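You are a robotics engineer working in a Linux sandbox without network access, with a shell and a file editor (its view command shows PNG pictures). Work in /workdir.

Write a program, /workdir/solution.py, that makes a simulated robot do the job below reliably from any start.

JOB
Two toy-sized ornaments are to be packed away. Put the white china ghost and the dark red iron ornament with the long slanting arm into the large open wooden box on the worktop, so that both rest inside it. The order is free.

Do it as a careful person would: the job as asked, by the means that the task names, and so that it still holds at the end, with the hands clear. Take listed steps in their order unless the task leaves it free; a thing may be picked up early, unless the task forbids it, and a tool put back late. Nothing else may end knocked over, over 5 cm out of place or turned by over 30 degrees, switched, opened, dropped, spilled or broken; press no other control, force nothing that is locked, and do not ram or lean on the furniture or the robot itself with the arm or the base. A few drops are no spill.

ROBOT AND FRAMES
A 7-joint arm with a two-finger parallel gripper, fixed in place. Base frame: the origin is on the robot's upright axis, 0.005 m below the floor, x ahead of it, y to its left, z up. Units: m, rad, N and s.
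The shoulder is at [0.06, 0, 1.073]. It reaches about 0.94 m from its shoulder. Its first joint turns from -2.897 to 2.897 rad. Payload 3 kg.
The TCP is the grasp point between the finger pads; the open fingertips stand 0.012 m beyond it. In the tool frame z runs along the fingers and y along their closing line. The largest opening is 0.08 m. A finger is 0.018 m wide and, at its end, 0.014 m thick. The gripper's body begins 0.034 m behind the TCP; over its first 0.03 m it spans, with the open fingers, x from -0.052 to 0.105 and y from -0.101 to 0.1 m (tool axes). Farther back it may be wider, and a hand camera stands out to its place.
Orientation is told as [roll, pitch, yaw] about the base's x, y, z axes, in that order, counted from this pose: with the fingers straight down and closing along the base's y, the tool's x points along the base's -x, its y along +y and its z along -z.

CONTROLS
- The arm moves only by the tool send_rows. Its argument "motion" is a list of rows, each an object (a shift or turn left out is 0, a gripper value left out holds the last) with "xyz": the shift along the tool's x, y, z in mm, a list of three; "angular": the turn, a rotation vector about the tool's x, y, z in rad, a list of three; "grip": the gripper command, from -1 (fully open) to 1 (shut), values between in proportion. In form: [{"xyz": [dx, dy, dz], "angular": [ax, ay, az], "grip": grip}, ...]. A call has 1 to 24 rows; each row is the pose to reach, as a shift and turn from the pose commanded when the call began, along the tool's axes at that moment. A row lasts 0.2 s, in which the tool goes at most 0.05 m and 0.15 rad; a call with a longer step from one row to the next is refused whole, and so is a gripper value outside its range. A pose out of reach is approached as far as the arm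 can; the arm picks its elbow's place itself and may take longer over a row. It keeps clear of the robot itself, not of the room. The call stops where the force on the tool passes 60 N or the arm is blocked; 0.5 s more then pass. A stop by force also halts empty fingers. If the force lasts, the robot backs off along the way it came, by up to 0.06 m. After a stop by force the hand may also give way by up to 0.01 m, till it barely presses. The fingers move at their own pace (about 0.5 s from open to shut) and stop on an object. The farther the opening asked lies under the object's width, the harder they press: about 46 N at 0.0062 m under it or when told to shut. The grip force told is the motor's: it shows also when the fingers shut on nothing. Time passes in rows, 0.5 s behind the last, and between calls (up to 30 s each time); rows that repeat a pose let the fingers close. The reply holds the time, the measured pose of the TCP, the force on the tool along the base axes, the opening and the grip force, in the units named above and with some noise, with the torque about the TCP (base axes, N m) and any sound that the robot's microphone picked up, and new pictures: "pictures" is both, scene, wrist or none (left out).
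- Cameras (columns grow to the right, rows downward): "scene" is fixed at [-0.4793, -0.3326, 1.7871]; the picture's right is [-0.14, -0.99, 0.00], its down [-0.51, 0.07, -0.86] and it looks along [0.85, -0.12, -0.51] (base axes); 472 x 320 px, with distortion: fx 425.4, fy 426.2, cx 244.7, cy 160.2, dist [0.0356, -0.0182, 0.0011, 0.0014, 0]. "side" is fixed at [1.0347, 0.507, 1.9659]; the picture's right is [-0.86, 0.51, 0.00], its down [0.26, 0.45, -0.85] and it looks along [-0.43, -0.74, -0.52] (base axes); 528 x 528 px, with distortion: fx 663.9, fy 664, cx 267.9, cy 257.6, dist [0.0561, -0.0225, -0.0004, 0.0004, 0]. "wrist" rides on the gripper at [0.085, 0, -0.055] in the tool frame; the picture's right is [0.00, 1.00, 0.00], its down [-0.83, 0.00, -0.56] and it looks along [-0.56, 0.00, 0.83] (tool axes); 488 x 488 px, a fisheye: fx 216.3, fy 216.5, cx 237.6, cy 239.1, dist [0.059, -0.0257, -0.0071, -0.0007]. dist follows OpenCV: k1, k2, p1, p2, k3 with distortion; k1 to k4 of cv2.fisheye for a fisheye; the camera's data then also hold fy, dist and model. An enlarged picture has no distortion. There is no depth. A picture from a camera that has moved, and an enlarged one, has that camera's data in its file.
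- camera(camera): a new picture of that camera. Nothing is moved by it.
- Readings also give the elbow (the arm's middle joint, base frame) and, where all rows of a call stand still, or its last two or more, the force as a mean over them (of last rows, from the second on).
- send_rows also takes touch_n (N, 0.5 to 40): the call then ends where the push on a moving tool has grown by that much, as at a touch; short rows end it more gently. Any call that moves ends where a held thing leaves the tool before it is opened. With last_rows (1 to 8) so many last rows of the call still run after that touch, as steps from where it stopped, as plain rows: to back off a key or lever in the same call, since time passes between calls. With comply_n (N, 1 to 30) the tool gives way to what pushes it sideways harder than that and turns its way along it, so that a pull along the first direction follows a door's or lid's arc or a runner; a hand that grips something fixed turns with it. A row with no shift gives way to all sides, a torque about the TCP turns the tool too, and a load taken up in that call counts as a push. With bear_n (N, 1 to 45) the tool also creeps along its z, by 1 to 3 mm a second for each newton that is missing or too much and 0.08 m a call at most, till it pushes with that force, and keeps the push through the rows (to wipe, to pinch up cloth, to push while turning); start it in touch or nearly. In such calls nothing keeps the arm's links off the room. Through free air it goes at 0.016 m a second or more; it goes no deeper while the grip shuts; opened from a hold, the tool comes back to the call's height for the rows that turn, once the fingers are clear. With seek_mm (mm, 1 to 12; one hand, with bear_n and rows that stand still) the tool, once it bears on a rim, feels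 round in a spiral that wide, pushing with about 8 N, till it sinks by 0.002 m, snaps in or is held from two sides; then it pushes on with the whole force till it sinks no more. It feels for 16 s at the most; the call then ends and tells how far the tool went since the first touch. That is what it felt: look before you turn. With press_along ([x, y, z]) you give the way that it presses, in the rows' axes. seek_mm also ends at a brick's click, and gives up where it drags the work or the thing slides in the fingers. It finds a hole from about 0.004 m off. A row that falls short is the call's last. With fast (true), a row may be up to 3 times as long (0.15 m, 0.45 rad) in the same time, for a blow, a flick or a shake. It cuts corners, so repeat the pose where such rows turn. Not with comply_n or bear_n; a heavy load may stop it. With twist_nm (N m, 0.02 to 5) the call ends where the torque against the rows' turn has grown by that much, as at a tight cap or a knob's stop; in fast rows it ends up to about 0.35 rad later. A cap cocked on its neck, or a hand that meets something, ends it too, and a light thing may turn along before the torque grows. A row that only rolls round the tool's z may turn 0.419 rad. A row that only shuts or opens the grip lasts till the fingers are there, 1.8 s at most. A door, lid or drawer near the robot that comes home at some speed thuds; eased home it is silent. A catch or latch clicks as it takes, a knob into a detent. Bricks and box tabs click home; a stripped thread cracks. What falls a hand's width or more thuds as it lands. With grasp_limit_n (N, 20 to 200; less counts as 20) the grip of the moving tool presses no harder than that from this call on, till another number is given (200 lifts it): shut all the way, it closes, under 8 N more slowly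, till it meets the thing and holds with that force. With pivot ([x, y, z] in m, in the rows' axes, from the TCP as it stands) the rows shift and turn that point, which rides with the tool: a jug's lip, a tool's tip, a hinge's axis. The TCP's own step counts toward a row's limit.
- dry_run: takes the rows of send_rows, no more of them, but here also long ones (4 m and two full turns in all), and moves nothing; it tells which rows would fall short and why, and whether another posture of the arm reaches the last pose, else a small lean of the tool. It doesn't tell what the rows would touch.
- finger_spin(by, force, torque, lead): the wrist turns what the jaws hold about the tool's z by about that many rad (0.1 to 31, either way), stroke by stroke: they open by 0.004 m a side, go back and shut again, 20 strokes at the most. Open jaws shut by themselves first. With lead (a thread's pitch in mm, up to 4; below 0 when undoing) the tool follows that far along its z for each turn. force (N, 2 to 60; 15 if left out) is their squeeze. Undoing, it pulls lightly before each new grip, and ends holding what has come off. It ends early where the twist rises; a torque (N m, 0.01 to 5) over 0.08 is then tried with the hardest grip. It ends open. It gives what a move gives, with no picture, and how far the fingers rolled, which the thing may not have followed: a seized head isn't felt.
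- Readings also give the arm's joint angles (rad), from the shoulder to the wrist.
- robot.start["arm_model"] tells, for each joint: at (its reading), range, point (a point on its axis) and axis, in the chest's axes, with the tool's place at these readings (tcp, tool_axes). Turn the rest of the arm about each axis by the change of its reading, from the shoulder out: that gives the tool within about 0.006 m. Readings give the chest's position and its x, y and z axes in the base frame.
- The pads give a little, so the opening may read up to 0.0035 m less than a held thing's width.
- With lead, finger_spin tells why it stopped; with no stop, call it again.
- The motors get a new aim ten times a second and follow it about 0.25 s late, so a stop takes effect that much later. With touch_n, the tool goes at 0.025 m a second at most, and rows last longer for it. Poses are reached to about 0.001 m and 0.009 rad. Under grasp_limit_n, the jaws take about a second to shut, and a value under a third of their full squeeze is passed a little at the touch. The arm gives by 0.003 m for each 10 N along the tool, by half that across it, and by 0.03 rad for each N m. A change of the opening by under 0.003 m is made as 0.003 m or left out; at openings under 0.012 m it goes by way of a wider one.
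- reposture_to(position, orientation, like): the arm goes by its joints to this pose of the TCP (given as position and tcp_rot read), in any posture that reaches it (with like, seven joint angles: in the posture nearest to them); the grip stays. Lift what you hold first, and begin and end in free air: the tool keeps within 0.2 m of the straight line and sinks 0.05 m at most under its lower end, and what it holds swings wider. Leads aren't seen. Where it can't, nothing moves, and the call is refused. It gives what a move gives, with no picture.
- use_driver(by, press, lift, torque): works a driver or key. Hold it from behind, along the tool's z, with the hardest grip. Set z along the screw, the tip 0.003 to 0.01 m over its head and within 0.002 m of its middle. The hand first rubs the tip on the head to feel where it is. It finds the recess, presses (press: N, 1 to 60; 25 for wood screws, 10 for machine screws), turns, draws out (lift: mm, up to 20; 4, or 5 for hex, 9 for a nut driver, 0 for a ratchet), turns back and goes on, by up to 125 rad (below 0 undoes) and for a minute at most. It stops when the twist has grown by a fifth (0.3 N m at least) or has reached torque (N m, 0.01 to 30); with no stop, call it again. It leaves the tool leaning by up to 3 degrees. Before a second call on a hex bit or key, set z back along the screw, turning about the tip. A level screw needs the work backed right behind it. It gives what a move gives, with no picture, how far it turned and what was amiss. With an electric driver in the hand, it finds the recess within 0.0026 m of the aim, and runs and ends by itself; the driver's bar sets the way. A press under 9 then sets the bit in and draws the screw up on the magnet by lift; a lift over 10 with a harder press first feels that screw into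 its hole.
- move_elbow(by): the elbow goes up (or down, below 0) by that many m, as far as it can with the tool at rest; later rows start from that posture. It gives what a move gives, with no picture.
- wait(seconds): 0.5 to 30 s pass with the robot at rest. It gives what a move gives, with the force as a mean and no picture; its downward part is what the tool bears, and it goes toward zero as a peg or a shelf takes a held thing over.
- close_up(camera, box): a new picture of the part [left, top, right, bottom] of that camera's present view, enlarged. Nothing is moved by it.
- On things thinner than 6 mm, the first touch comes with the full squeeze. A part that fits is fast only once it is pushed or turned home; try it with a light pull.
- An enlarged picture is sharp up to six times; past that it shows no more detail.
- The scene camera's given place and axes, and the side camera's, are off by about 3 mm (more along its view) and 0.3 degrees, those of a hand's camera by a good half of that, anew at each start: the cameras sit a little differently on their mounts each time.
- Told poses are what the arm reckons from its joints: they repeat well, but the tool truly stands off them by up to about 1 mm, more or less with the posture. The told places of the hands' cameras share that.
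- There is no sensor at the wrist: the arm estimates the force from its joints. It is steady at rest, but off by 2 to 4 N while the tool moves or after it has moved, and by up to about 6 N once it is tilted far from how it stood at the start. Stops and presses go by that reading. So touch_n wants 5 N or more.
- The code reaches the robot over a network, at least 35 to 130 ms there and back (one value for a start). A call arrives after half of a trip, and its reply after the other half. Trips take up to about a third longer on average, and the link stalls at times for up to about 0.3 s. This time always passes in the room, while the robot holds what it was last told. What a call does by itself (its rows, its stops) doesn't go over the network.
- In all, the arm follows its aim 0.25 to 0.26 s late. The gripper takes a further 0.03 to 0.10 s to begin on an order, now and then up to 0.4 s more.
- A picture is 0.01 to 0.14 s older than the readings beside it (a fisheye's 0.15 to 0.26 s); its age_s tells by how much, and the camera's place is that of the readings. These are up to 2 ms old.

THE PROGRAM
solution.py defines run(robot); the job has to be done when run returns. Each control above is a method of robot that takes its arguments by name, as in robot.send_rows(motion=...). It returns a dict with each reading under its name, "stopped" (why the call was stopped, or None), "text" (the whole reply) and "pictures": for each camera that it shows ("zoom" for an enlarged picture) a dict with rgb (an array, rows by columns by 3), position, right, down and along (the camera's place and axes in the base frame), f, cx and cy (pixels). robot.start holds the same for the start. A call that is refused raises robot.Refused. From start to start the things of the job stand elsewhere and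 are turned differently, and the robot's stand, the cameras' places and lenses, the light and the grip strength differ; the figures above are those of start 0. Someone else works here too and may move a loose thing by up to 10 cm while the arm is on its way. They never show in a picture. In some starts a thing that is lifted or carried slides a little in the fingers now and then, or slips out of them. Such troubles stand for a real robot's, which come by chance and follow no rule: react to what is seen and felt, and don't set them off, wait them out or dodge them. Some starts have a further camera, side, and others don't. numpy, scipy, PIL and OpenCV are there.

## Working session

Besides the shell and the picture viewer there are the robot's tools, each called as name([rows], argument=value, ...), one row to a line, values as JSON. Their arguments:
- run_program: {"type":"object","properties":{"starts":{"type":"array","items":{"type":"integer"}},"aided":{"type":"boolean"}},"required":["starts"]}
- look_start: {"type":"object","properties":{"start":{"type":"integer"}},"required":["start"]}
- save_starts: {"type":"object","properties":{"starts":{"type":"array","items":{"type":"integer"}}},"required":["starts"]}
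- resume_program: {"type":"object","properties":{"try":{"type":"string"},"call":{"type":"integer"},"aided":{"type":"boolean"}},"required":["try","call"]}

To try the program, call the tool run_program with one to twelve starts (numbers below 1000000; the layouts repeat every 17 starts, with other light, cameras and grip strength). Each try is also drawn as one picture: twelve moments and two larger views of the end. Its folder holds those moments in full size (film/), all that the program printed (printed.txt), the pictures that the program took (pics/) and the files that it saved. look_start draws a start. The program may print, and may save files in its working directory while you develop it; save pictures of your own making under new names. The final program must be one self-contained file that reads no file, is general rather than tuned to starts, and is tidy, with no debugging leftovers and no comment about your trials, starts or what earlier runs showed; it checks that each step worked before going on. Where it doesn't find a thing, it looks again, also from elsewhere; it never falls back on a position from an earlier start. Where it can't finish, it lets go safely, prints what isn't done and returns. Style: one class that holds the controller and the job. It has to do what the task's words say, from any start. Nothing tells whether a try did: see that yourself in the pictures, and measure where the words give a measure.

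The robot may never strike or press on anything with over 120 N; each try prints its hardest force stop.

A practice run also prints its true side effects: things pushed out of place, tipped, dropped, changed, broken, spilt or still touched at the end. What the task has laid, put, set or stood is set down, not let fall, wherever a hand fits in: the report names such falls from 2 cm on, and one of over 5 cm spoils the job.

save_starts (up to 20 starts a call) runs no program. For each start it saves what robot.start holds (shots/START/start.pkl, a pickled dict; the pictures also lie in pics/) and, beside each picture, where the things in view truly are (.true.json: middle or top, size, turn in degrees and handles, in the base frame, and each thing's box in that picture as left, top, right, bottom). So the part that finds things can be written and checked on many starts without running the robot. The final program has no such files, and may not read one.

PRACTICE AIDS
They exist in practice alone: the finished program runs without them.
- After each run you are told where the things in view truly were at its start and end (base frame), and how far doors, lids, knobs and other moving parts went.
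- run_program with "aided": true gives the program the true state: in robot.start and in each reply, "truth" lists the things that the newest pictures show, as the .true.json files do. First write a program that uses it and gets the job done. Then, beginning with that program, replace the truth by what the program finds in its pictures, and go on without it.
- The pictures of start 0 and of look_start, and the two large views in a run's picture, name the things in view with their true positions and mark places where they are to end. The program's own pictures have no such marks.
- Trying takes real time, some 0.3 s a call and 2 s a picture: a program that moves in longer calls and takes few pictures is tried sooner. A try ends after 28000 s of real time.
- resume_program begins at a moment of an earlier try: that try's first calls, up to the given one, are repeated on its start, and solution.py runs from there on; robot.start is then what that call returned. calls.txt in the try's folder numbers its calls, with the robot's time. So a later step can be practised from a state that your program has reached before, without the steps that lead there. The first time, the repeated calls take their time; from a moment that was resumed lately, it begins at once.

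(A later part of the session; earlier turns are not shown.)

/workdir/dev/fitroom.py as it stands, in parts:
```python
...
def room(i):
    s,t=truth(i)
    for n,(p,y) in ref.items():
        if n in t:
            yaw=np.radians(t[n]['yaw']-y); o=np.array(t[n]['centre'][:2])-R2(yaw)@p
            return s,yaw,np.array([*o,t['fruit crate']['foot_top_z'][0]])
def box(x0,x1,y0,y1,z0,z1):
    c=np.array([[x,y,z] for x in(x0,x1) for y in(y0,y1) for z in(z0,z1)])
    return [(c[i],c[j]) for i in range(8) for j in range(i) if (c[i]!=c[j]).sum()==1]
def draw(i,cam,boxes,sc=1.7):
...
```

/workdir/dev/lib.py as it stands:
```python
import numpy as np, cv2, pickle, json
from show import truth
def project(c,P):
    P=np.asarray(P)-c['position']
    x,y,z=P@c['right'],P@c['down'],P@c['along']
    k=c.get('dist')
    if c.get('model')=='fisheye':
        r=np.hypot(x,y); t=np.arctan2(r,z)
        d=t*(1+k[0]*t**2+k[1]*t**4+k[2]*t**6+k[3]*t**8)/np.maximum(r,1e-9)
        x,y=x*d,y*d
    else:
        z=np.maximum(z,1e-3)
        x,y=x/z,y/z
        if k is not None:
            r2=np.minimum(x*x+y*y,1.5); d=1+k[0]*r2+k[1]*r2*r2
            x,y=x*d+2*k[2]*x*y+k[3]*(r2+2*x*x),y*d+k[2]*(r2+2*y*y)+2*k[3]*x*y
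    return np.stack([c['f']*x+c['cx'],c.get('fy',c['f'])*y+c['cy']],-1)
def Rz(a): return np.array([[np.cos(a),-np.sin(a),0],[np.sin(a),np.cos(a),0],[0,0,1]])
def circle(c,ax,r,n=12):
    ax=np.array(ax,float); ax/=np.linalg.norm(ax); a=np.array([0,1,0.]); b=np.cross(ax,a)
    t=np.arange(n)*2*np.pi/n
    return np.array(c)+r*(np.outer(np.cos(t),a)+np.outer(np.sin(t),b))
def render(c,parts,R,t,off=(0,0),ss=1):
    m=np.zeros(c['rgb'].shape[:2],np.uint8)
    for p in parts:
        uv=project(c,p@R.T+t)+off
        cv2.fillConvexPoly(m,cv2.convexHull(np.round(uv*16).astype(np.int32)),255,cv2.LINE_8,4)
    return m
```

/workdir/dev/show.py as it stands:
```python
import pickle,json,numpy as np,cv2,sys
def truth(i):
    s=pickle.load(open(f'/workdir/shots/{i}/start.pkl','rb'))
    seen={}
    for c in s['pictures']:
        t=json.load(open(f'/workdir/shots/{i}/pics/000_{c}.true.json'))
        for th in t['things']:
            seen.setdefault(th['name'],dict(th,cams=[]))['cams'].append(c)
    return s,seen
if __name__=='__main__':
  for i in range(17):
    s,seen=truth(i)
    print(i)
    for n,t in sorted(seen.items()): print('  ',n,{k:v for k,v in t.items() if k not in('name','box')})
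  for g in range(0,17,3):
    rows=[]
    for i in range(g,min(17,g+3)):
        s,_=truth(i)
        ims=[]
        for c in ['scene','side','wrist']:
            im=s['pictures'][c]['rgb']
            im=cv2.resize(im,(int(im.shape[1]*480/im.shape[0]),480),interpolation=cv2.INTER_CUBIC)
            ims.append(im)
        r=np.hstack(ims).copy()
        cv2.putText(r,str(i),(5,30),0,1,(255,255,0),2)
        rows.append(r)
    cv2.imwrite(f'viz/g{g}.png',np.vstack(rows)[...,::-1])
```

View /workdir/viz/a.png

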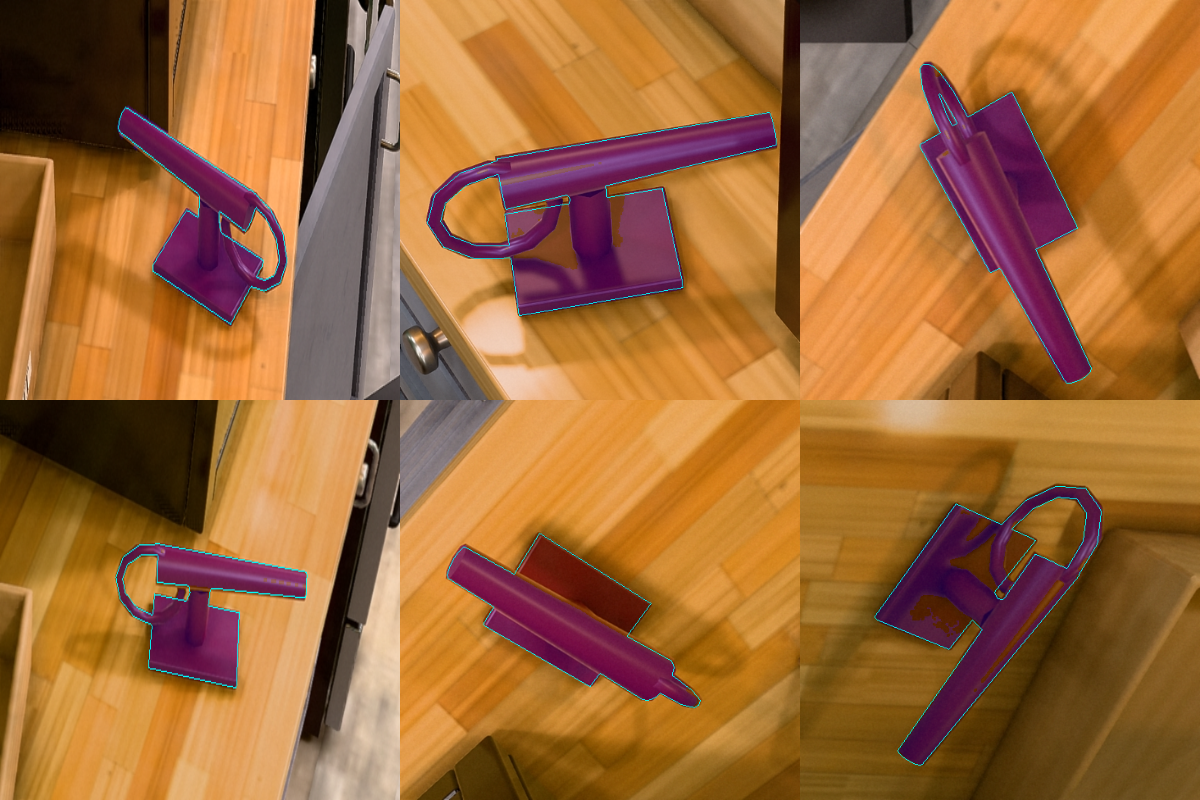

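View /workdir/viz/b.png

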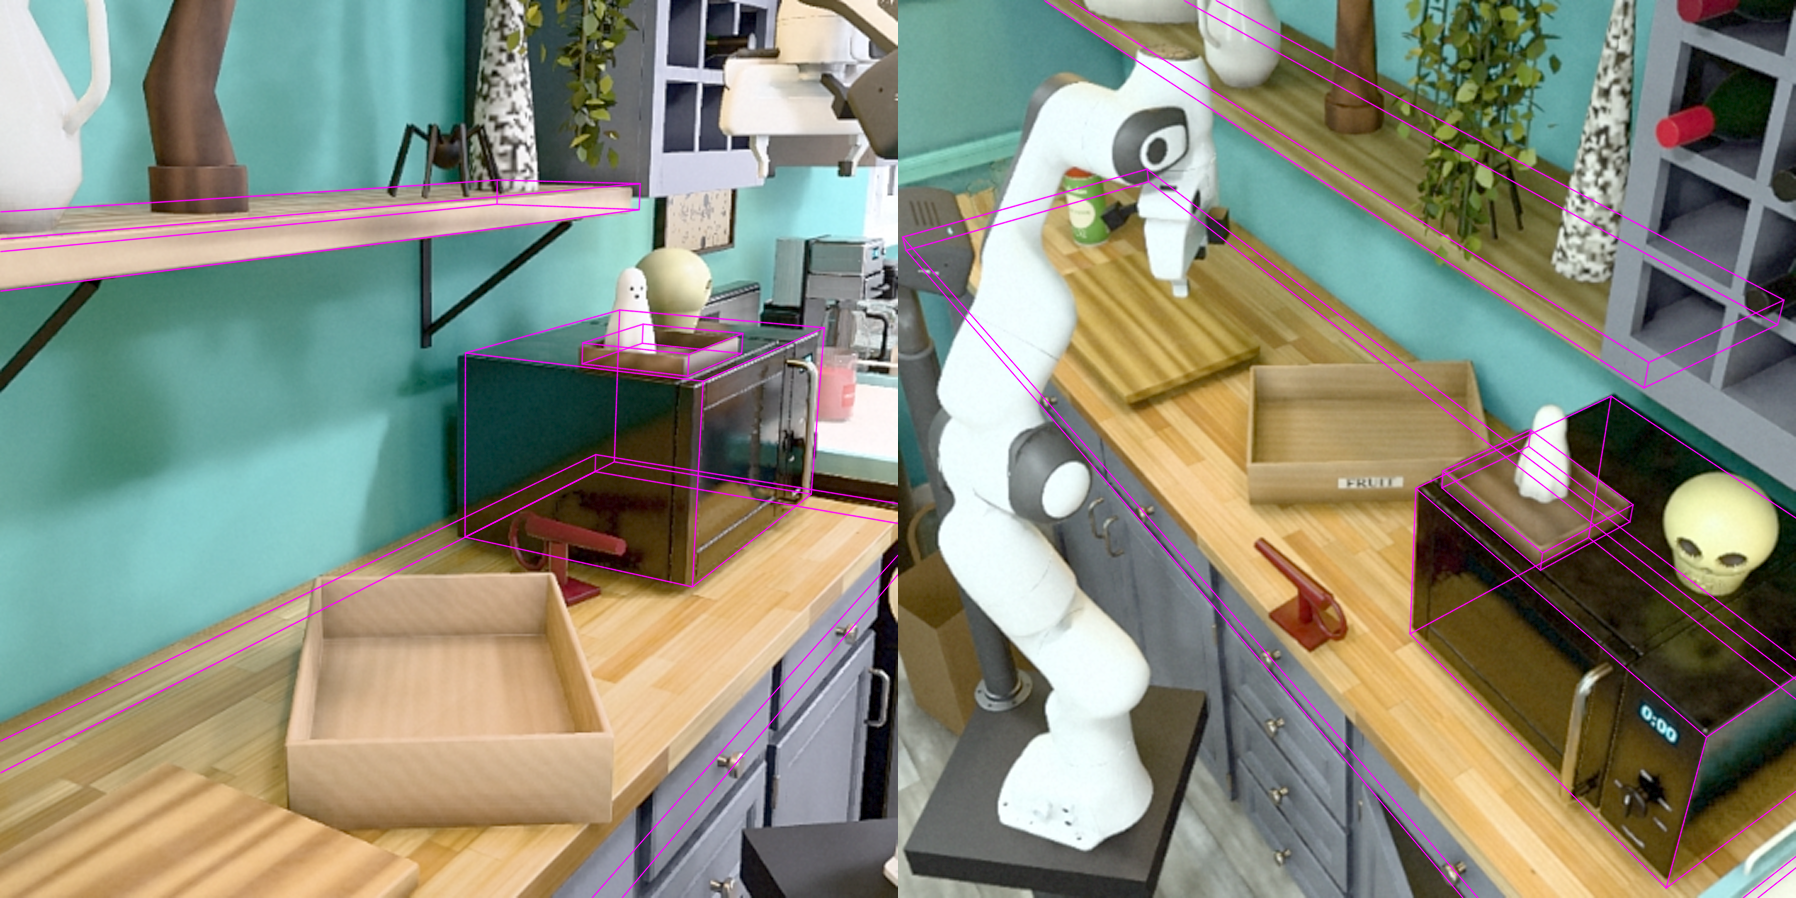

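```bash
cd /workdir/dev; cat > scan.py <<'E'
from fitroom import *
S=[1,3,5,6,7,8,9,10,13,14,15,16]
data=[]
for i in S:
    s,yaw,o=room(i)
    for cam,c in s['pictures'].items():
        im=cv2.GaussianBlur(np.log(c['rgb'].astype(np.float32)+15),(0,0),0.8)
        data.append((c,im,yaw,o))
def resp(a,b):
    tot=[]
    for c,im,yaw,o in data:
        P=np.linspace(a,b,30)@Rz(yaw).T+o; uv=project(c,P); t=np.gradient(uv,axis=0); n=t[:,::-1]*[1,-1]; n/=np.linalg.norm(n,axis=1)[:,None]+1e-9
        ok=(uv>3).all(1)&(uv[:,0]<im.shape[1]-3)&(uv[:,1]<im.shape[0]-3)&((P-c['position'])@c['along']>0.1)
        if ok.sum()<8: continue
        f=lambda q:cv2.remap(im,q[None].astype(np.float32),None,cv2.INTER_LINEAR)[0]
        d=(f(uv+n)-f(uv-n))[ok]
        tot.append(np.linalg.norm(np.median(d,0)))
    return np.mean(tot)
def scan(name,fn,r1,r2):
    M=np.array([[resp(*fn(u,v)) for v in r2] for u in r1])
    from scipy.ndimage import maximum_filter
    idx=np.argwhere((M==maximum_filter(M,3)))
    idx=sorted(idx,key=lambda k:-M[tuple(k)])[:3]
    print(name,[(round(float(r1[i]),3),round(float(r2[j]),3),round(float(M[i,j]),2)) for i,j in idx])
A=lambda a,b:np.arange(a,b+1e-6,0.005)
scan('front x,z',lambda x,z:([x,-0.2,z],[x,0.7,z]),A(-0.19,-0.13),A(-0.05,0.01))
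scan('back x,z',lambda x,z:([x,0.1,z],[x,0.8,z]),A(0.44,0.52),A(-0.02,0.02))
scan('shelf x,z',lambda x,z:([x,0.0,z],[x,0.7,z]),A(0.15,0.23),A(0.48,0.56))
scan('shelfback x,z',lambda x,z:([x,0.0,z],[x,0.7,z]),A(0.44,0.52),A(0.52,0.56))
scan('mw left bottom y,z',lambda y,z:([0.02,y,z],[0.35,y,z]),A(-0.03,0.03),A(-0.01,0.03))
scan('mw left top y,z',lambda y,z:([0.2,y,z],[0.36,y,z]),A(-0.03,0.03),A(0.27,0.33))
scan('mw front bottom x,z',lambda x,z:([x,-0.02,z],[x,-0.45,z]),A(-0.03,0.03),A(-0.01,0.03))
scan('mw front top x,z',lambda x,z:([x,-0.02,z],[x,-0.45,z]),A(-0.03,0.03),A(0.27,0.33))
scan('mw back top x,z',lambda x,z:([x,-0.02,z],[x,-0.25,z]),A(0.34,0.42),A(0.28,0.32))
scan('mw back vert x,y',lambda x,y:([x,y,0.03],[x,y,0.28]),A(0.34,0.42),A(-0.02,0.02))
scan('mw front vert x,y',lambda x,y:([x,y,0.03],[x,y,0.28]),A(-0.03,0.03),A(-0.02,0.02))
scan('mw right vert x,y',lambda x,y:([x,y,0.03],[x,y,0.28]),A(-0.03,0.03),A(-0.55,-0.48))
scan('top end y,z',lambda y,z:([-0.15,y,z],[0,y,z]),A(-0.68,-0.52),A(-0.01,0.01))
scan('rack vert x,y',lambda x,y:([x,y,0.56],[x,y,0.8]),A(0.12,0.22),A(-0.22,-0.1))
E
python3 scan.py
cat > /workdir/solution.py <<'E'
import numpy as np, pickle
from scipy.spatial.transform import Rotation as Ro
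D=np.diag([-1.,1,-1])
def run(robot):
    log=[robot.start]
    def rec(tag,r):
        r={k:v for k,v in r.items() if k not in('pictures',)}; r['tag']=tag; log.append(r); return r
    cur=robot.start
    def pose(r): return np.array(r['position']),Ro.from_euler('xyz',r['tcp_rot']).as_matrix()@D
    def go(dp,rv,n,tag):
        nonlocal cur
        p,R=pose(cur)
        rows=[dict(xyz=list(map(float,R.T@np.array(dp)*1000*(i+1)/n)),angular=list(map(float,R.T@np.array(rv,float)*(i+1)/n))) for i in range(n)]
        cur=rec((tag,dp,rv,n),robot.send_rows(motion=rows))
    go([0,0,0],[0,0,0],3,'still')
    go([0,0,0],[0,0,0],10,'still')
    go([0,-0.2,0],[0,0,0],8,'m')
    go([0,0,-0.2],[0,0,0],8,'m')
    go([0,0,0],[0,0,0.8],8,'m')
    go([0,0,0],[0,-0.5,0],8,'m')
    go([0,0,0],[0.5,0,0],8,'m')
    go([0,0,0],[0,0,0],10,'still')
    cur=rec('elbow',robot.move_elbow(by=-0.05))
    go([0,0,0],[0,0,0],10,'still')
    go([0,0.1,0.1],[0,0,0],8,'m')
    s=robot.start
    q=list(s['joint angles'])
    cur=rec('rep',robot.reposture_to(position=s['position'],orientation=s['tcp_rot'],like=q))
    q[0]+=0.5;q[2]-=0.5
    cur=rec(('rep',q),robot.reposture_to(position=s['position'],orientation=s['tcp_rot'],like=q))
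    go([0,0,0],[0,0,0],10,'still')
    go([0,-0.1,0],[0,0,0],8,'m')
    rec('dry',robot.dry_run(motion=[dict(xyz=[0,100,0]),dict(xyz=[0,900,0])]))
    pickle.dump(log,open('log.pkl','wb'))
E
```

```text
front x,z [(-0.155, -0.0, 0.34), (-0.155, -0.025, 0.31), (-0.155, -0.04, 0.29)]
back x,z [(0.47, 0.0, 0.36), (0.48, -0.015, 0.34), (0.455, -0.02, 0.14)]
shelf x,z [(0.175, 0.505, 0.58), (0.19, 0.485, 0.44), (0.16, 0.56, 0.2)]
shelfback x,z [(0.47, 0.545, 0.26), (0.445, 0.535, 0.05), (0.46, 0.525, 0.05)]
mw left bottom y,z [(0.0, 0.015, 0.34), (0.025, 0.0, 0.13), (0.015, -0.01, 0.13)]
mw left top y,z [(-0.005, 0.295, 0.37), (0.01, 0.33, 0.13), (0.02, 0.28, 0.12)]
mw front bottom x,z [(0.005, 0.0, 0.4), (0.0, 0.015, 0.39), (-0.005, 0.025, 0.39)]
mw front top x,z [(0.005, 0.295, 0.77), (0.02, 0.27, 0.55), (0.03, 0.29, 0.5)]
mw back top x,z [(0.375, 0.3, 0.45), (0.385, 0.295, 0.45), (0.365, 0.305, 0.42)]
mw back vert x,y [(0.38, -0.005, 0.24), (0.37, 0.02, 0.15), (0.4, 0.015, 0.09)]
mw front vert x,y [(0.0, 0.0, 0.85), (0.03, -0.01, 0.14), (-0.03, 0.01, 0.09)]
mw right vert x,y [(-0.01, -0.49, 0.26), (0.0, -0.515, 0.25), (-0.015, -0.48, 0.25)]
top end y,z [(-0.565, 0.0, 1.45), (-0.615, 0.01, 0.94), (-0.68, 0.005, 0.37)]
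rack vert x,y [(0.15, -0.16, 0.38), (0.165, -0.2, 0.37), (0.16, -0.19, 0.35)]
```

run_program(starts=[4])

```text
start 4: the program ran to its end; ended at 31 s after 16 calls; force stops 0; side effects: none; picture: runs/004_start4/film.png
truly, at the start (base frame, m): china ghost ornament middle [0.724, -0.185, 1.282], turned -5.0 degrees; fruit crate middle [0.663, 0.388, 0.956], turned 22.0 degrees; antique stirrer ornament middle [0.591, 0.054, 0.965], turned -116.0 degrees
truly, at the end (base frame, m): china ghost ornament middle [0.724, -0.185, 1.282], turned -5.0 degrees; fruit crate middle [0.663, 0.388, 0.956], turned 22.0 degrees; antique stirrer ornament middle [0.591, 0.054, 0.965], turned -116.0 degrees
```

```bash
cd /workdir/dev; cat > kin.py <<'E'
import numpy as np
from scipy.spatial.transform import Rotation as Ro
D=np.diag([-1.,1,-1])
class Arm:
    def __init__(s,start):
        m=start['arm_model']; s.at=np.array(m['at']); s.ax=np.array(m['axis']); s.ax/=np.linalg.norm(s.ax,axis=1)[:,None]
        s.pt=np.array(m['point'])+start['chest position']; s.tcp=np.array(m['tcp'])+start['chest position']; s.R0=np.array(m['tool_axes']).T
    def fk(s,q):
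        R=np.eye(3);t=np.zeros(3);A=[];P=[]
        for i in range(7):
            A.append(R@s.ax[i]);P.append(R@s.pt[i]+t)
            r=Ro.from_rotvec(s.ax[i]*(q[i]-s.at[i])).as_matrix()
            t=t+R@(s.pt[i]-r@s.pt[i]);R=R@r
        p=R@s.tcp+t;A=np.array(A);P=np.array(P)
        return p,R@s.R0,np.vstack([np.cross(A,p-P).T,A.T]),P,A
E
python3 - <<'E'
from kin import *
import pickle
np.set_printoptions(precision=3,suppress=True,linewidth=200)
L=pickle.load(open('../runs/004_start4/log.pkl','rb'))
a=Arm(L[0]); prev=L[0]
print(a.fk(np.zeros(7))[3:],a.fk(np.zeros(7))[:2])
for r in L[1:]:
    if 'position' not in r: print(r['text']); continue
    q=np.array(r['joint angles']); p,R,*_=a.fk(q)
    Rm=Ro.from_euler('xyz',r['tcp_rot']).as_matrix()@D
    x=np.array(prev['joint angles'],float); p0,R0,*_=a.fk(x)
    for k in range(1,41):
        pt=p0+(p-p0)*k/40; Rt=Ro.from_rotvec(Ro.from_matrix(R@R0.T).as_rotvec()*k/40).as_matrix()@R0
        for _ in range(2):
            pp,RR,J,*_=a.fk(x); x+=np.linalg.pinv(J)@np.r_[pt-pp,Ro.from_matrix(Rt@RR.T).as_rotvec()]
    print(r['tag'],'t',r['time'],'fkerr',(p-r['position'])*1000,Ro.from_matrix(R@Rm.T).magnitude().round(4),r['stopped'],'\n    q',q,'q-pinv',q-x,r['force'],np.array(r['position']),r['tcp_rot'])
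    prev=r
print(L[3]['text'],L[9]['text'],L[12]['text'][:300])
E
```

```text
(array([[ 0.06 ,  0.   ,  1.073],
       [ 0.06 ,  0.   ,  1.073],
       [ 0.06 ,  0.   ,  1.389],
       [ 0.142,  0.   ,  1.389],
       [ 0.06 ,  0.   ,  1.773],
       [ 0.06 ,  0.   ,  1.773],
       [-0.028,  0.   ,  1.88 ]]), array([[ 0.,  0.,  1.],
       [ 0.,  1.,  0.],
       [ 0.,  0.,  1.],
       [-0.,  1.,  0.],
       [ 0., -0.,  1.],
       [-0.,  1.,  0.],
       [ 0., -0.,  1.]])) (array([-0.028,  0.   ,  1.98 ]), array([[ 1., -0.,  0.],
       [ 0.,  1., -0.],
       [-0.,  0.,  1.]]))Traceback (most recent call last):
  File "<stdin>", line 16, in <module>
AttributeError: 'float' object has no attribute 'round'
```

```bash
cd /workdir/dev; cat > an1.py <<'E'
from kin import *
import pickle
np.set_printoptions(precision=3,suppress=True,linewidth=200)
L=pickle.load(open('../runs/004_start4/log.pkl','rb'))
a=Arm(L[0]); prev=L[0]
for r in L[1:]:
    if 'position' not in r: print(r['text']); continue
    q=np.array(r['joint angles']); p,R,*_=a.fk(q)
    Rm=Ro.from_euler('xyz',r['tcp_rot']).as_matrix()@D
    x=np.array(prev['joint angles'],float); p0,R0,*_=a.fk(x)
    for k in range(1,41):
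        pt=p0+(p-p0)*k/40; Rt=Ro.from_rotvec(Ro.from_matrix(R@R0.T).as_rotvec()*k/40).as_matrix()@R0
        for _ in range(2):
            pp,RR,J,*_=a.fk(x); x+=np.linalg.pinv(J)@np.r_[pt-pp,Ro.from_matrix(Rt@RR.T).as_rotvec()]
    print(str(r['tag'])[:40],'t',r['time'],'fkerr',(p-r['position'])*1000,round(Ro.from_matrix(R@Rm.T).magnitude(),4),r['stopped'],'\n    q',q,'q-pinv',q-x,r['force'],np.array(r['position']),r['tcp_rot'])
    prev=r
print(L[3]['text'],L[9]['text'][:100],L[12]['text'][:100])
E
python3 an1.py
```

```text
('still', [0, 0, 0], [0, 0, 0], 3) t 1.1 fkerr [-0.103 -0.252  0.155] 0.0016 None 
    q [ 0.106 -0.489  0.216  1.407  0.127  2.208  0.37 ] q-pinv [-0.  0.  0. -0. -0.  0.  0.] [-0.5, 0.5, -0.1] [0.301 0.146 1.478] [0.002, 0.0, 0.003]
('still', [0, 0, 0], [0, 0, 0], 10) t 3.7 fkerr [-0.103 -0.252  0.155] 0.0016 None 
    q [ 0.106 -0.489  0.216  1.407  0.127  2.208  0.37 ] q-pinv [-0.  0.  0. -0. -0.  0.  0.] [-0.5, 0.5, -0.2] [0.301 0.146 1.478] [0.002, 0.0, 0.003]
('m', [0, -0.2, 0], [0, 0, 0], 8) t 5.8 fkerr [-0.163  0.559  0.501] 0.0028 None 
    q [ 0.091 -0.562 -0.136  1.464 -0.087  2.231 -0.084] q-pinv [-0.005  0.     0.002  0.     0.002 -0.    -0.002] [1.3, -1.9, 1.8] [ 0.301 -0.055  1.478] [0.003, 0.0, 0.005]
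('m', [0, 0, -0.2], [0, 0, 0], 8) t 8.0 fkerr [ 0.085 -0.381 -0.045] 0.0012 None 
    q [ 0.056 -0.935 -0.14   2.297 -0.112  1.773 -0.054] q-pinv [-0.01   0.001  0.005  0.     0.004 -0.001 -0.006] [-0.9, -0.2, 0.7] [ 0.302 -0.054  1.277] [0.002, 0.0, 0.003]
('m', [0, 0, 0], [0, 0, 0.8], 8) t 10.1 fkerr [-0.092  0.235  0.24 ] 0.0009 None 
    q [ 0.344 -0.981 -0.272  2.286 -0.229  1.812 -0.67 ] q-pinv [ 0.01  -0.002 -0.004 -0.    -0.004  0.002  0.007] [-1.5, -3.0, 0.0] [ 0.302 -0.054  1.277] [0.002, -0.002, 0.805]
('m', [0, 0, 0], [0, -0.5, 0], 8) t 12.2 fkerr [-0.221  0.248 -0.499] 0.0011 None 
    q [ 0.302 -1.344 -0.243  2.581 -0.326  1.4   -0.646] q-pinv [-0.006  0.001  0.002  0.     0.004 -0.002 -0.005] [0.2, -3.2, 2.0] [ 0.302 -0.054  1.277] [-0.37, -0.337, 0.871]
('m', [0, 0, 0], [0.5, 0, 0], 8) t 14.4 fkerr [ 0.02   0.325 -0.747] 0.0016 None 
    q [ 0.353 -1.424 -0.461  2.594 -0.093  1.342 -0.552] q-pinv [ 0.009 -0.004 -0.002 -0.    -0.008  0.001  0.008] [0.5, -2.8, 1.4] [ 0.302 -0.054  1.277] [0.042, -0.691, 0.665]
('still', [0, 0, 0], [0, 0, 0], 10) t 16.9 fkerr [0.177 0.25  0.082] 0.002 None 
    q [ 0.353 -1.422 -0.459  2.592 -0.093  1.34  -0.552] q-pinv [-0.001  0.     0.     0.     0.001 -0.    -0.001] [0.4, -1.8, 1.6] [ 0.302 -0.054  1.278] [0.04, -0.689, 0.665]
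elbow t 18.1 fkerr [-0.231  0.247 -0.222] 0.001 None 
    q [ 0.665 -1.587 -0.515  2.578 -0.361  1.415 -0.276] q-pinv [ 0.313 -0.163 -0.055 -0.016 -0.269  0.075  0.276] [0.9, -1.2, 1.9] [ 0.302 -0.054  1.277] [0.04, -0.691, 0.665]
('still', [0, 0, 0], [0, 0, 0], 10) t 20.7 fkerr [-0.002  0.181 -0.498] 0.0011 None 
    q [ 0.663 -1.585 -0.515  2.578 -0.36   1.415 -0.278] q-pinv [-0.002  0.001  0.     0.     0.002 -0.001 -0.002] [0.6, -0.5, 1.5] [ 0.302 -0.054  1.277] [0.04, -0.689, 0.665]
('m', [0, 0.1, 0.1], [0, 0, 0], 8) t 22.8 fkerr [-0.418  0.124  0.185] 0.001 None 
    q [ 0.719 -1.286 -0.267  2.358 -0.147  1.367 -0.15 ] q-pinv [-0.065  0.017  0.012  0.002  0.052 -0.01  -0.05 ] [-1.0, -2.6, 0.6] [0.302 0.046 1.378] [0.04, -0.688, 0.663]
rep t 25.1 fkerr [-0.06   0.063  0.135] 0.0013 None 
    q [ 0.113 -0.489  0.215  1.407  0.122  2.21   0.374] q-pinv [-0.401 -0.021  0.197 -0.003  0.115  0.011 -0.157] [0.4, -1.3, -1.0] [0.3   0.146 1.477] [-0.002, 0.0, 0.003]
('rep', [0.606, -0.489, -0.2840000000000 t 26.7 fkerr [ 0.162  0.099 -0.78 ] 0.0018 None 
    q [ 0.628 -0.469 -0.044  1.414 -0.021  2.196  0.574] q-pinv [ 0.515  0.02  -0.256  0.003 -0.148 -0.011  0.2  ] [-0.4, -4.1, 0.5] [0.301 0.146 1.477] [0.003, 0.0, 0.003]
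('still', [0, 0, 0], [0, 0, 0], 10) t 29.2 fkerr [ 0.516  0.45  -0.602] 0.0028 None 
    q [ 0.627 -0.469 -0.044  1.414 -0.019  2.194  0.574] q-pinv [-0.001  0.     0.001  0.     0.    -0.    -0.   ] [-0.2, -4.4, 0.3] [0.301 0.146 1.477] [0.005, -0.002, 0.003]
('m', [0, -0.1, 0], [0, 0, 0], 8) t 31.4 fkerr [ 0.092  0.02  -0.265] 0.0013 None 
    q [ 0.592 -0.574 -0.173  1.466 -0.112  2.238  0.374] q-pinv [-0.02   0.002  0.008  0.     0.006 -0.001 -0.01 ] [-0.4, -2.5, -0.4] [0.301 0.046 1.478] [0.005, 0.0, 0.003]
would fall short: row 2 (row 2: the arm is stretched; short by 0.546 m and 0.0 rad; no clear posture reaches the last pose from here)
time: 5.8
position: [0.3014, -0.0546, 1.4775]
tcp_rot: [0.003, 0.0, 0.005]
force: [1.3, -1.9, 1.8]
wrist_torque: [0.15, 0.32, 0.14]
width: 0.08
grasp_force: 0.0
joint angles: [0.091, -0.562, -0.136, 1.464, -0.087, 2.231, -0.084]
elbow: [-0.038, -0.02, 1.384]
joints allow a turn about the tool's z of: [4.014, -5.585]
chest position: [-0.0, -0.0, 1.0729]
chest axes: [[1.0, 0.0, 0.0], [0.0, 1.0, 0.0001], [0.0, -0.0001, 1.0]] time: 18.1
position: [0.3022, -0.0539, 1.2774]
tcp_rot: [0.04, -0.691, 0.665]
force: [0.9, -1.2, 1.9 time: 25.1
position: [0.3005, 0.1461, 1.4774]
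tcp_rot: [-0.002, 0.0, 0.003]
force: [0.4, -1.3, -1.0]
```

```bash
cd /workdir; cat > /workdir/solution.py <<'E'
import numpy as np, pickle, sys
sys.path.insert(0,'/workdir/dev')
def project(c,P):
    P=np.atleast_2d(P)-c['position']
    x,y,z=P@c['right'],P@c['down'],P@c['along']
    return np.stack([c['f']*x/z+c['cx'],c['f']*y/z+c['cy']],-1)
def run(robot):
    out=[]; s=robot.start; c=s['pictures']['side']
    p=list(s['position']); 
    for yaw,pitch in((0,0),(-0.8,0),(0.8,0),(-0.8,-0.6)):
        r=robot.reposture_to(position=[0.3,0.12,1.3],orientation=[0,pitch,yaw],like=s['joint angles'])
        r=robot.wait(seconds=0.5)
        u,v=project(c,[0.3,0.12,1.43])[0]; d=105
        z=robot.close_up(camera='side',box=[max(0,int(u-d)),max(0,int(v-d)),int(u+d),int(v+d)])
        out.append(({k:v for k,v in r.items() if k!='pictures'},z['pictures']['zoom']))
    ws=[]
    for g in(-1,0,0.3,1):
        r=robot.send_rows(motion=[dict(grip=g)]*3,pictures='wrist'); ws.append(r)
    pickle.dump((s,out,ws),open('zoom.pkl','wb'))
E
```

```text
(no output)
```

run_program(starts=[7])

```text
start 7: the program ran to its end; ended at 19 s after 16 calls; force stops 0; side effects: none; picture: runs/005_start7/film.png
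truly, at the start (base frame, m): china ghost ornament middle [0.664, 0.251, 1.284], turned -97.0 degrees; fruit crate middle [0.361, 0.675, 0.958], turned 11.0 degrees; antique stirrer ornament middle [0.325, 0.232, 0.968], turned -129.0 degrees; iron spider ornament middle [0.531, 0.559, 1.504], turned 44.0 degrees
truly, at the end (base frame, m): china ghost ornament middle [0.664, 0.251, 1.284], turned -97.0 degrees; fruit crate middle [0.361, 0.675, 0.958], turned 11.0 degrees; antique stirrer ornament middle [0.325, 0.232, 0.968], turned -129.0 degrees; little wooden tray middle [0.651, 0.218, 1.228], turned -46.0 degrees; microwave door middle [0.641, 0.091, 1.069], turned to 0.0 degrees (shut 0.0, open 100.0)
truly, parts that move: microwave door turns from 0 (shut) to 100 (open) degrees: 0 at the start, 0 to 0 on the way, 0 at the end
```

```bash
cd /workdir/dev; cat > armviz.py <<'E'
from lib import *
from kin import *
from fitroom import box,draw,room
s,out,ws=pickle.load(open('../runs/005_start7/zoom.pkl','rb'))
ims=[]
HB=[(-0.032,0.032,-0.101,0.101,-0.1,-0.034),(0.065,0.105,-0.02,0.02,-0.085,-0.034),(-0.052,-0.03,-0.025,0.025,-0.09,-0.04),(-0.009,0.009,0.04,0.054,-0.034,0.012),(-0.009,0.009,-0.054,-0.04,-0.034,0.012)]
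a=Arm(s)
for r,c in out:
    im=cv2.resize(c['rgb'],None,fx=1.4,fy=1.4); im=(255*(im/255.)**1.6).astype(np.uint8)
    p,R,J,P,A=a.fk(np.array(r['joint angles']))
    for b in HB:
        for u,v in box(*b):
            uv=project(c,np.array([u,v])@R.T+p)*1.4
            cv2.line(im,*[tuple(map(int,x)) for x in uv],(255,0,255),1,cv2.LINE_AA)
    def sph(x,rad,col=(0,0,255)):
        uv=project(c,x)*1.4; cv2.circle(im,tuple(map(int,uv)),int(1.4*c['f']*rad/((x-c['position'])@c['along'])),col,1,cv2.LINE_AA)
    z=R[:,2]
    for d,rad in((0.125,0.048),(0.17,0.048),(0.21,0.05),(0.245,0.05)): sph(p-d*z,rad)
    for d,rad in((0,0.06),(0.075,0.058),(-0.075,0.058)): sph(P[5]+d*A[5],rad,(255,0,0))
    ims.append(im)
cv2.imwrite('../viz/a.png',np.vstack([np.hstack(ims[:2]),np.hstack(ims[2:])])[...,::-1])
ims=[]
for r in ws[:3]:
    c=r['pictures']['wrist']; im=c['rgb'].copy(); print(r['width'])
    p=np.array(r['position']);R=Ro.from_euler('xyz',r['tcp_rot']).as_matrix()@D; w=r['width']/2
    for b in [HB[0],(-0.009,0.009,w,w+0.014,-0.01,0.012),(-0.009,0.009,-w-.014,-w,-0.01,0.012),(-0.011,0.011,w+0.004,w+0.028,-0.036,-0.01)]:
        for u,v in box(*b):
            uv=project(c,np.linspace(u,v,20)@R.T+p); cv2.polylines(im,[uv.astype(np.int32)],False,(255,0,255))
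    ims.append(im)
cv2.imwrite('../viz/b.png',np.hstack(ims)[...,::-1])
E
python3 armviz.py
```

```text
0.08
0.04
0.0281
```

View /workdir/viz/a.png

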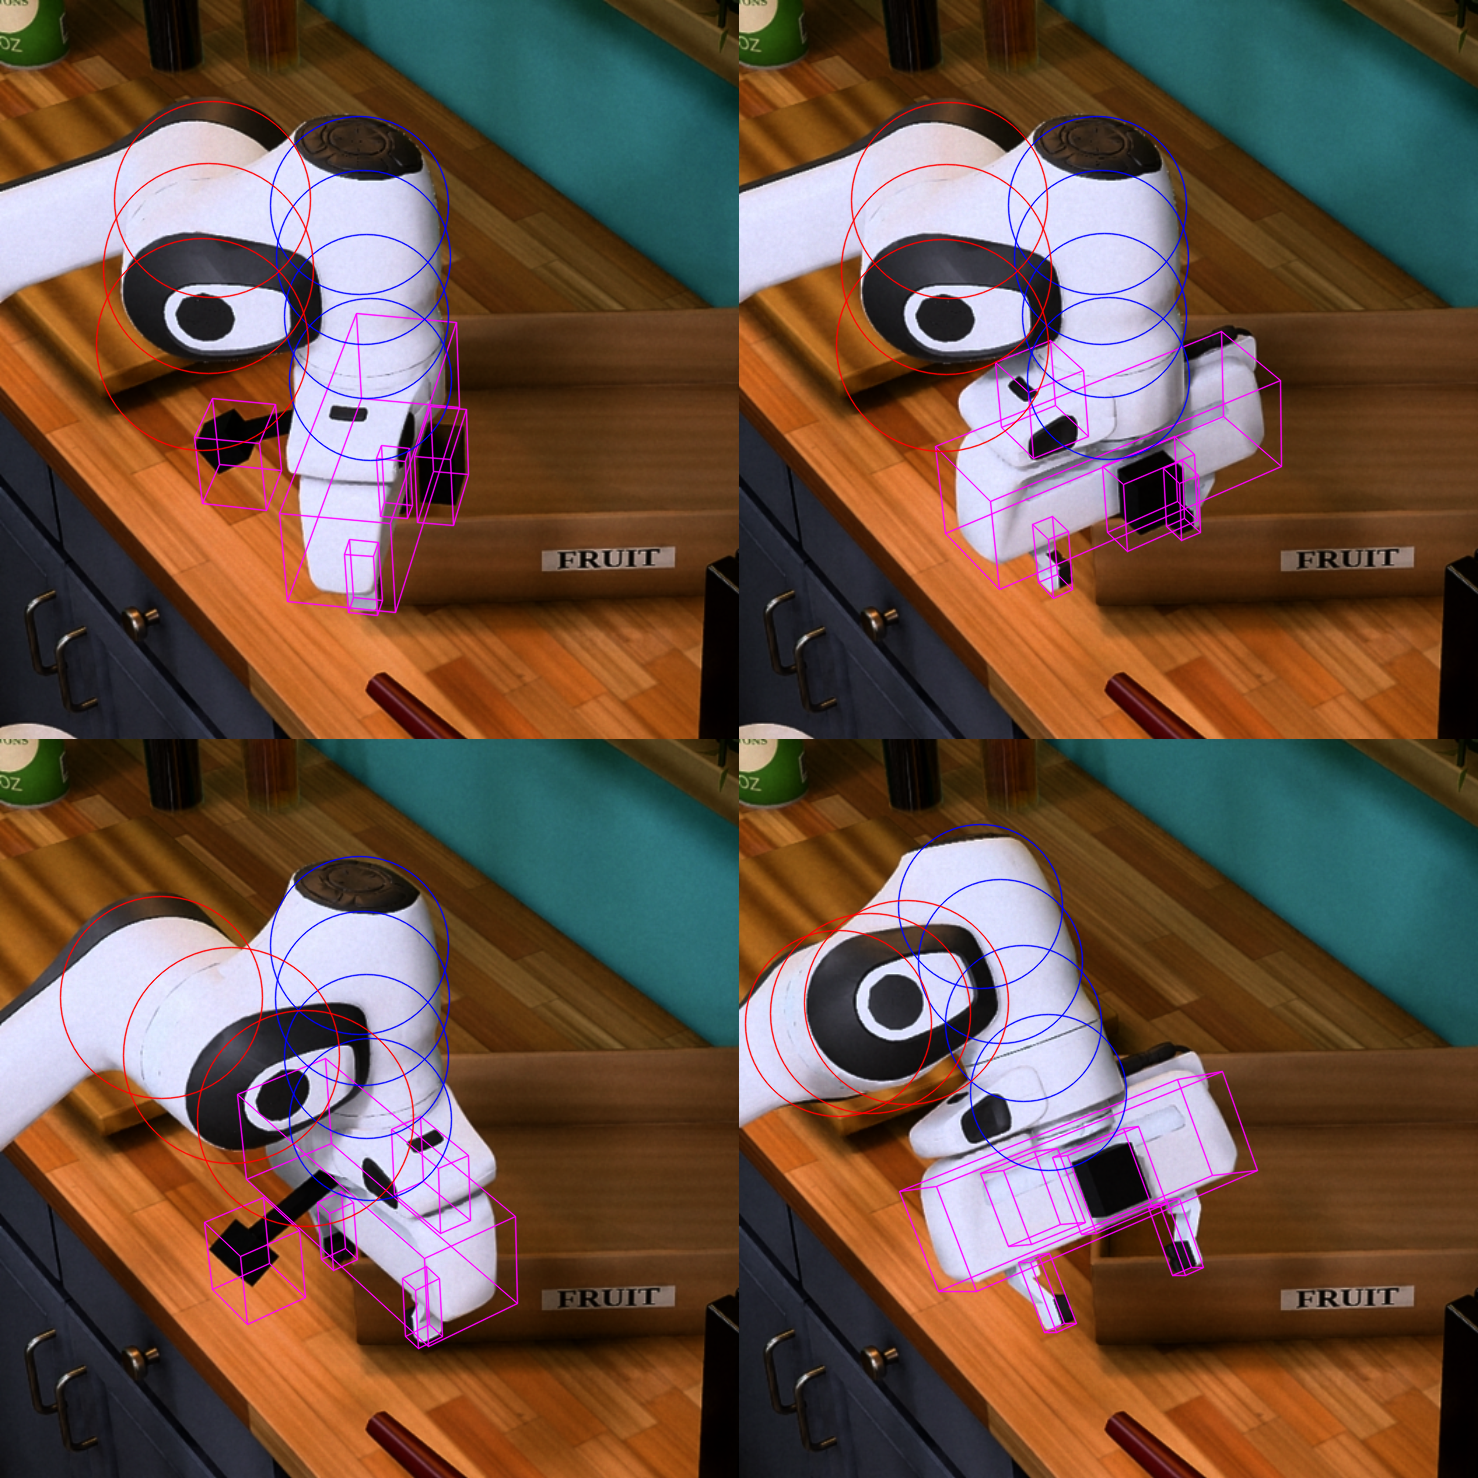

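View /workdir/viz/b.png

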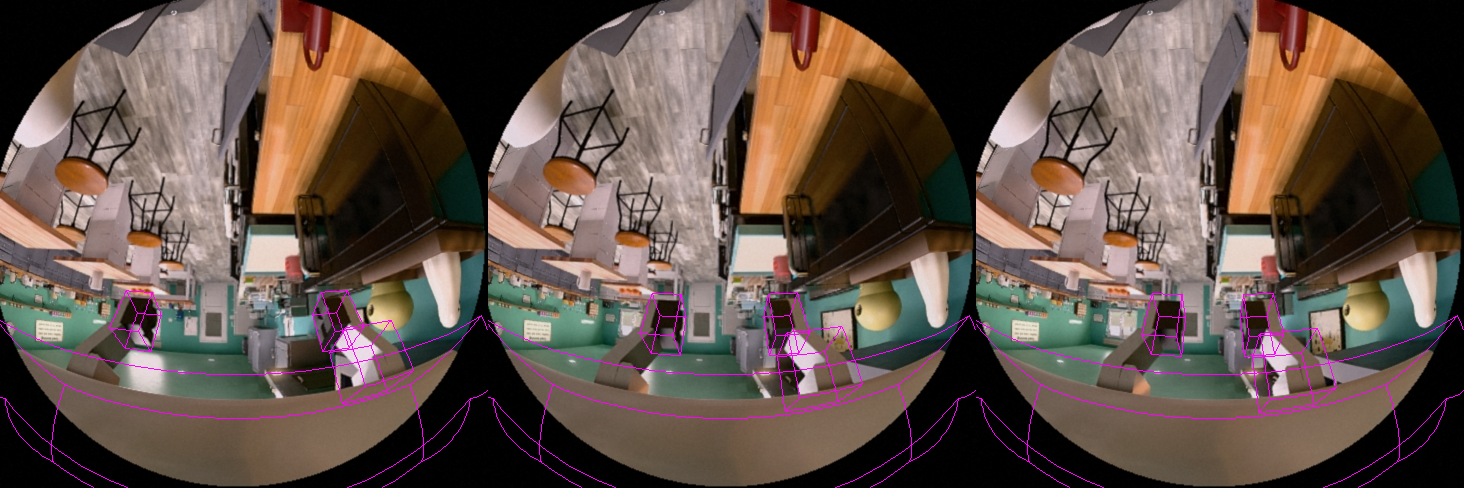

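save_starts(starts=[17,18,19,20,21,22,23,24,25,26,27,28,29,30,31,32,33])

```text
shots/17: start.pkl, pics/000_scene.true.json, pics/000_wrist.true.json, pics/000_side.true.json
shots/18: start.pkl, pics/000_scene.true.json, pics/000_wrist.true.json, pics/000_side.true.json
shots/19: start.pkl, pics/000_scene.true.json, pics/000_wrist.true.json, pics/000_side.true.json
shots/20: start.pkl, pics/000_scene.true.json, pics/000_wrist.true.json, pics/000_side.true.json
shots/21: start.pkl, pics/000_scene.true.json, pics/000_wrist.true.json, pics/000_side.true.json
shots/22: start.pkl, pics/000_scene.true.json, pics/000_wrist.true.json, pics/000_side.true.json
shots/23: start.pkl, pics/000_scene.true.json, pics/000_wrist.true.json, pics/000_side.true.json
shots/24: start.pkl, pics/000_scene.true.json, pics/000_wrist.true.json, pics/000_side.true.json
shots/25: start.pkl, pics/000_scene.true.json, pics/000_wrist.true.json, pics/000_side.true.json
shots/26: start.pkl, pics/000_scene.true.json, pics/000_wrist.true.json, pics/000_side.true.json
shots/27: start.pkl, pics/000_scene.true.json, pics/000_wrist.true.json, pics/000_side.true.json
shots/28: start.pkl, pics/000_scene.true.json, pics/000_wrist.true.json, pics/000_side.true.json
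shots/29: start.pkl, pics/000_scene.true.json, pics/000_wrist.true.json, pics/000_side.true.json
shots/30: start.pkl, pics/000_scene.true.json, pics/000_wrist.true.json, pics/000_side.true.json
shots/31: start.pkl, pics/000_scene.true.json, pics/000_wrist.true.json, pics/000_side.true.json
shots/32: start.pkl, pics/000_scene.true.json, pics/000_wrist.true.json, pics/000_side.true.json
shots/33: start.pkl, pics/000_scene.true.json, pics/000_wrist.true.json, pics/000_side.true.json
```

```bash
cd /workdir/dev; python3 - <<'E'
from fitroom import *
from lib import *
B=[(0.175,0.47,-0.16,1.7,0.505,0.545),(0.15,0.47,-0.6,-0.16,0.52,1.3),(0.06,0.25,0.1,0.36,0.545,1.0),(0.22,0.47,-0.03,0.0,0.33,0.505),(0.22,0.47,0.8,0.83,0.33,0.505),(-0.05,0,-0.39,-0.36,0.04,0.27),(0.13,0.265,-0.415,-0.28,0.3,0.445)]
ims=[]
for i,cam in((9,'side'),(16,'scene'),(3,'scene'),(10,'side')):
    s,yaw,o=room(i); c=s['pictures'][cam]; sc=600/c['rgb'].shape[0]
    im=draw(i,cam,B,sc)
    for a,e in box(-0.24,-0.16,0.1,0.18,0.74,1.5)+box(-0.22,-0.06,0.04,0.2,1.48,1.62):
        uv=project(c,np.linspace(a,e,10))*sc; cv2.polylines(im,[uv.astype(np.int32)],False,(0,255,255))
    ims.append(im)
cv2.imwrite('../viz/a.png',np.vstack([np.hstack(ims[:2]),np.hstack(ims[2:])])[...,::-1])
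E
```

```text
(no output)
```

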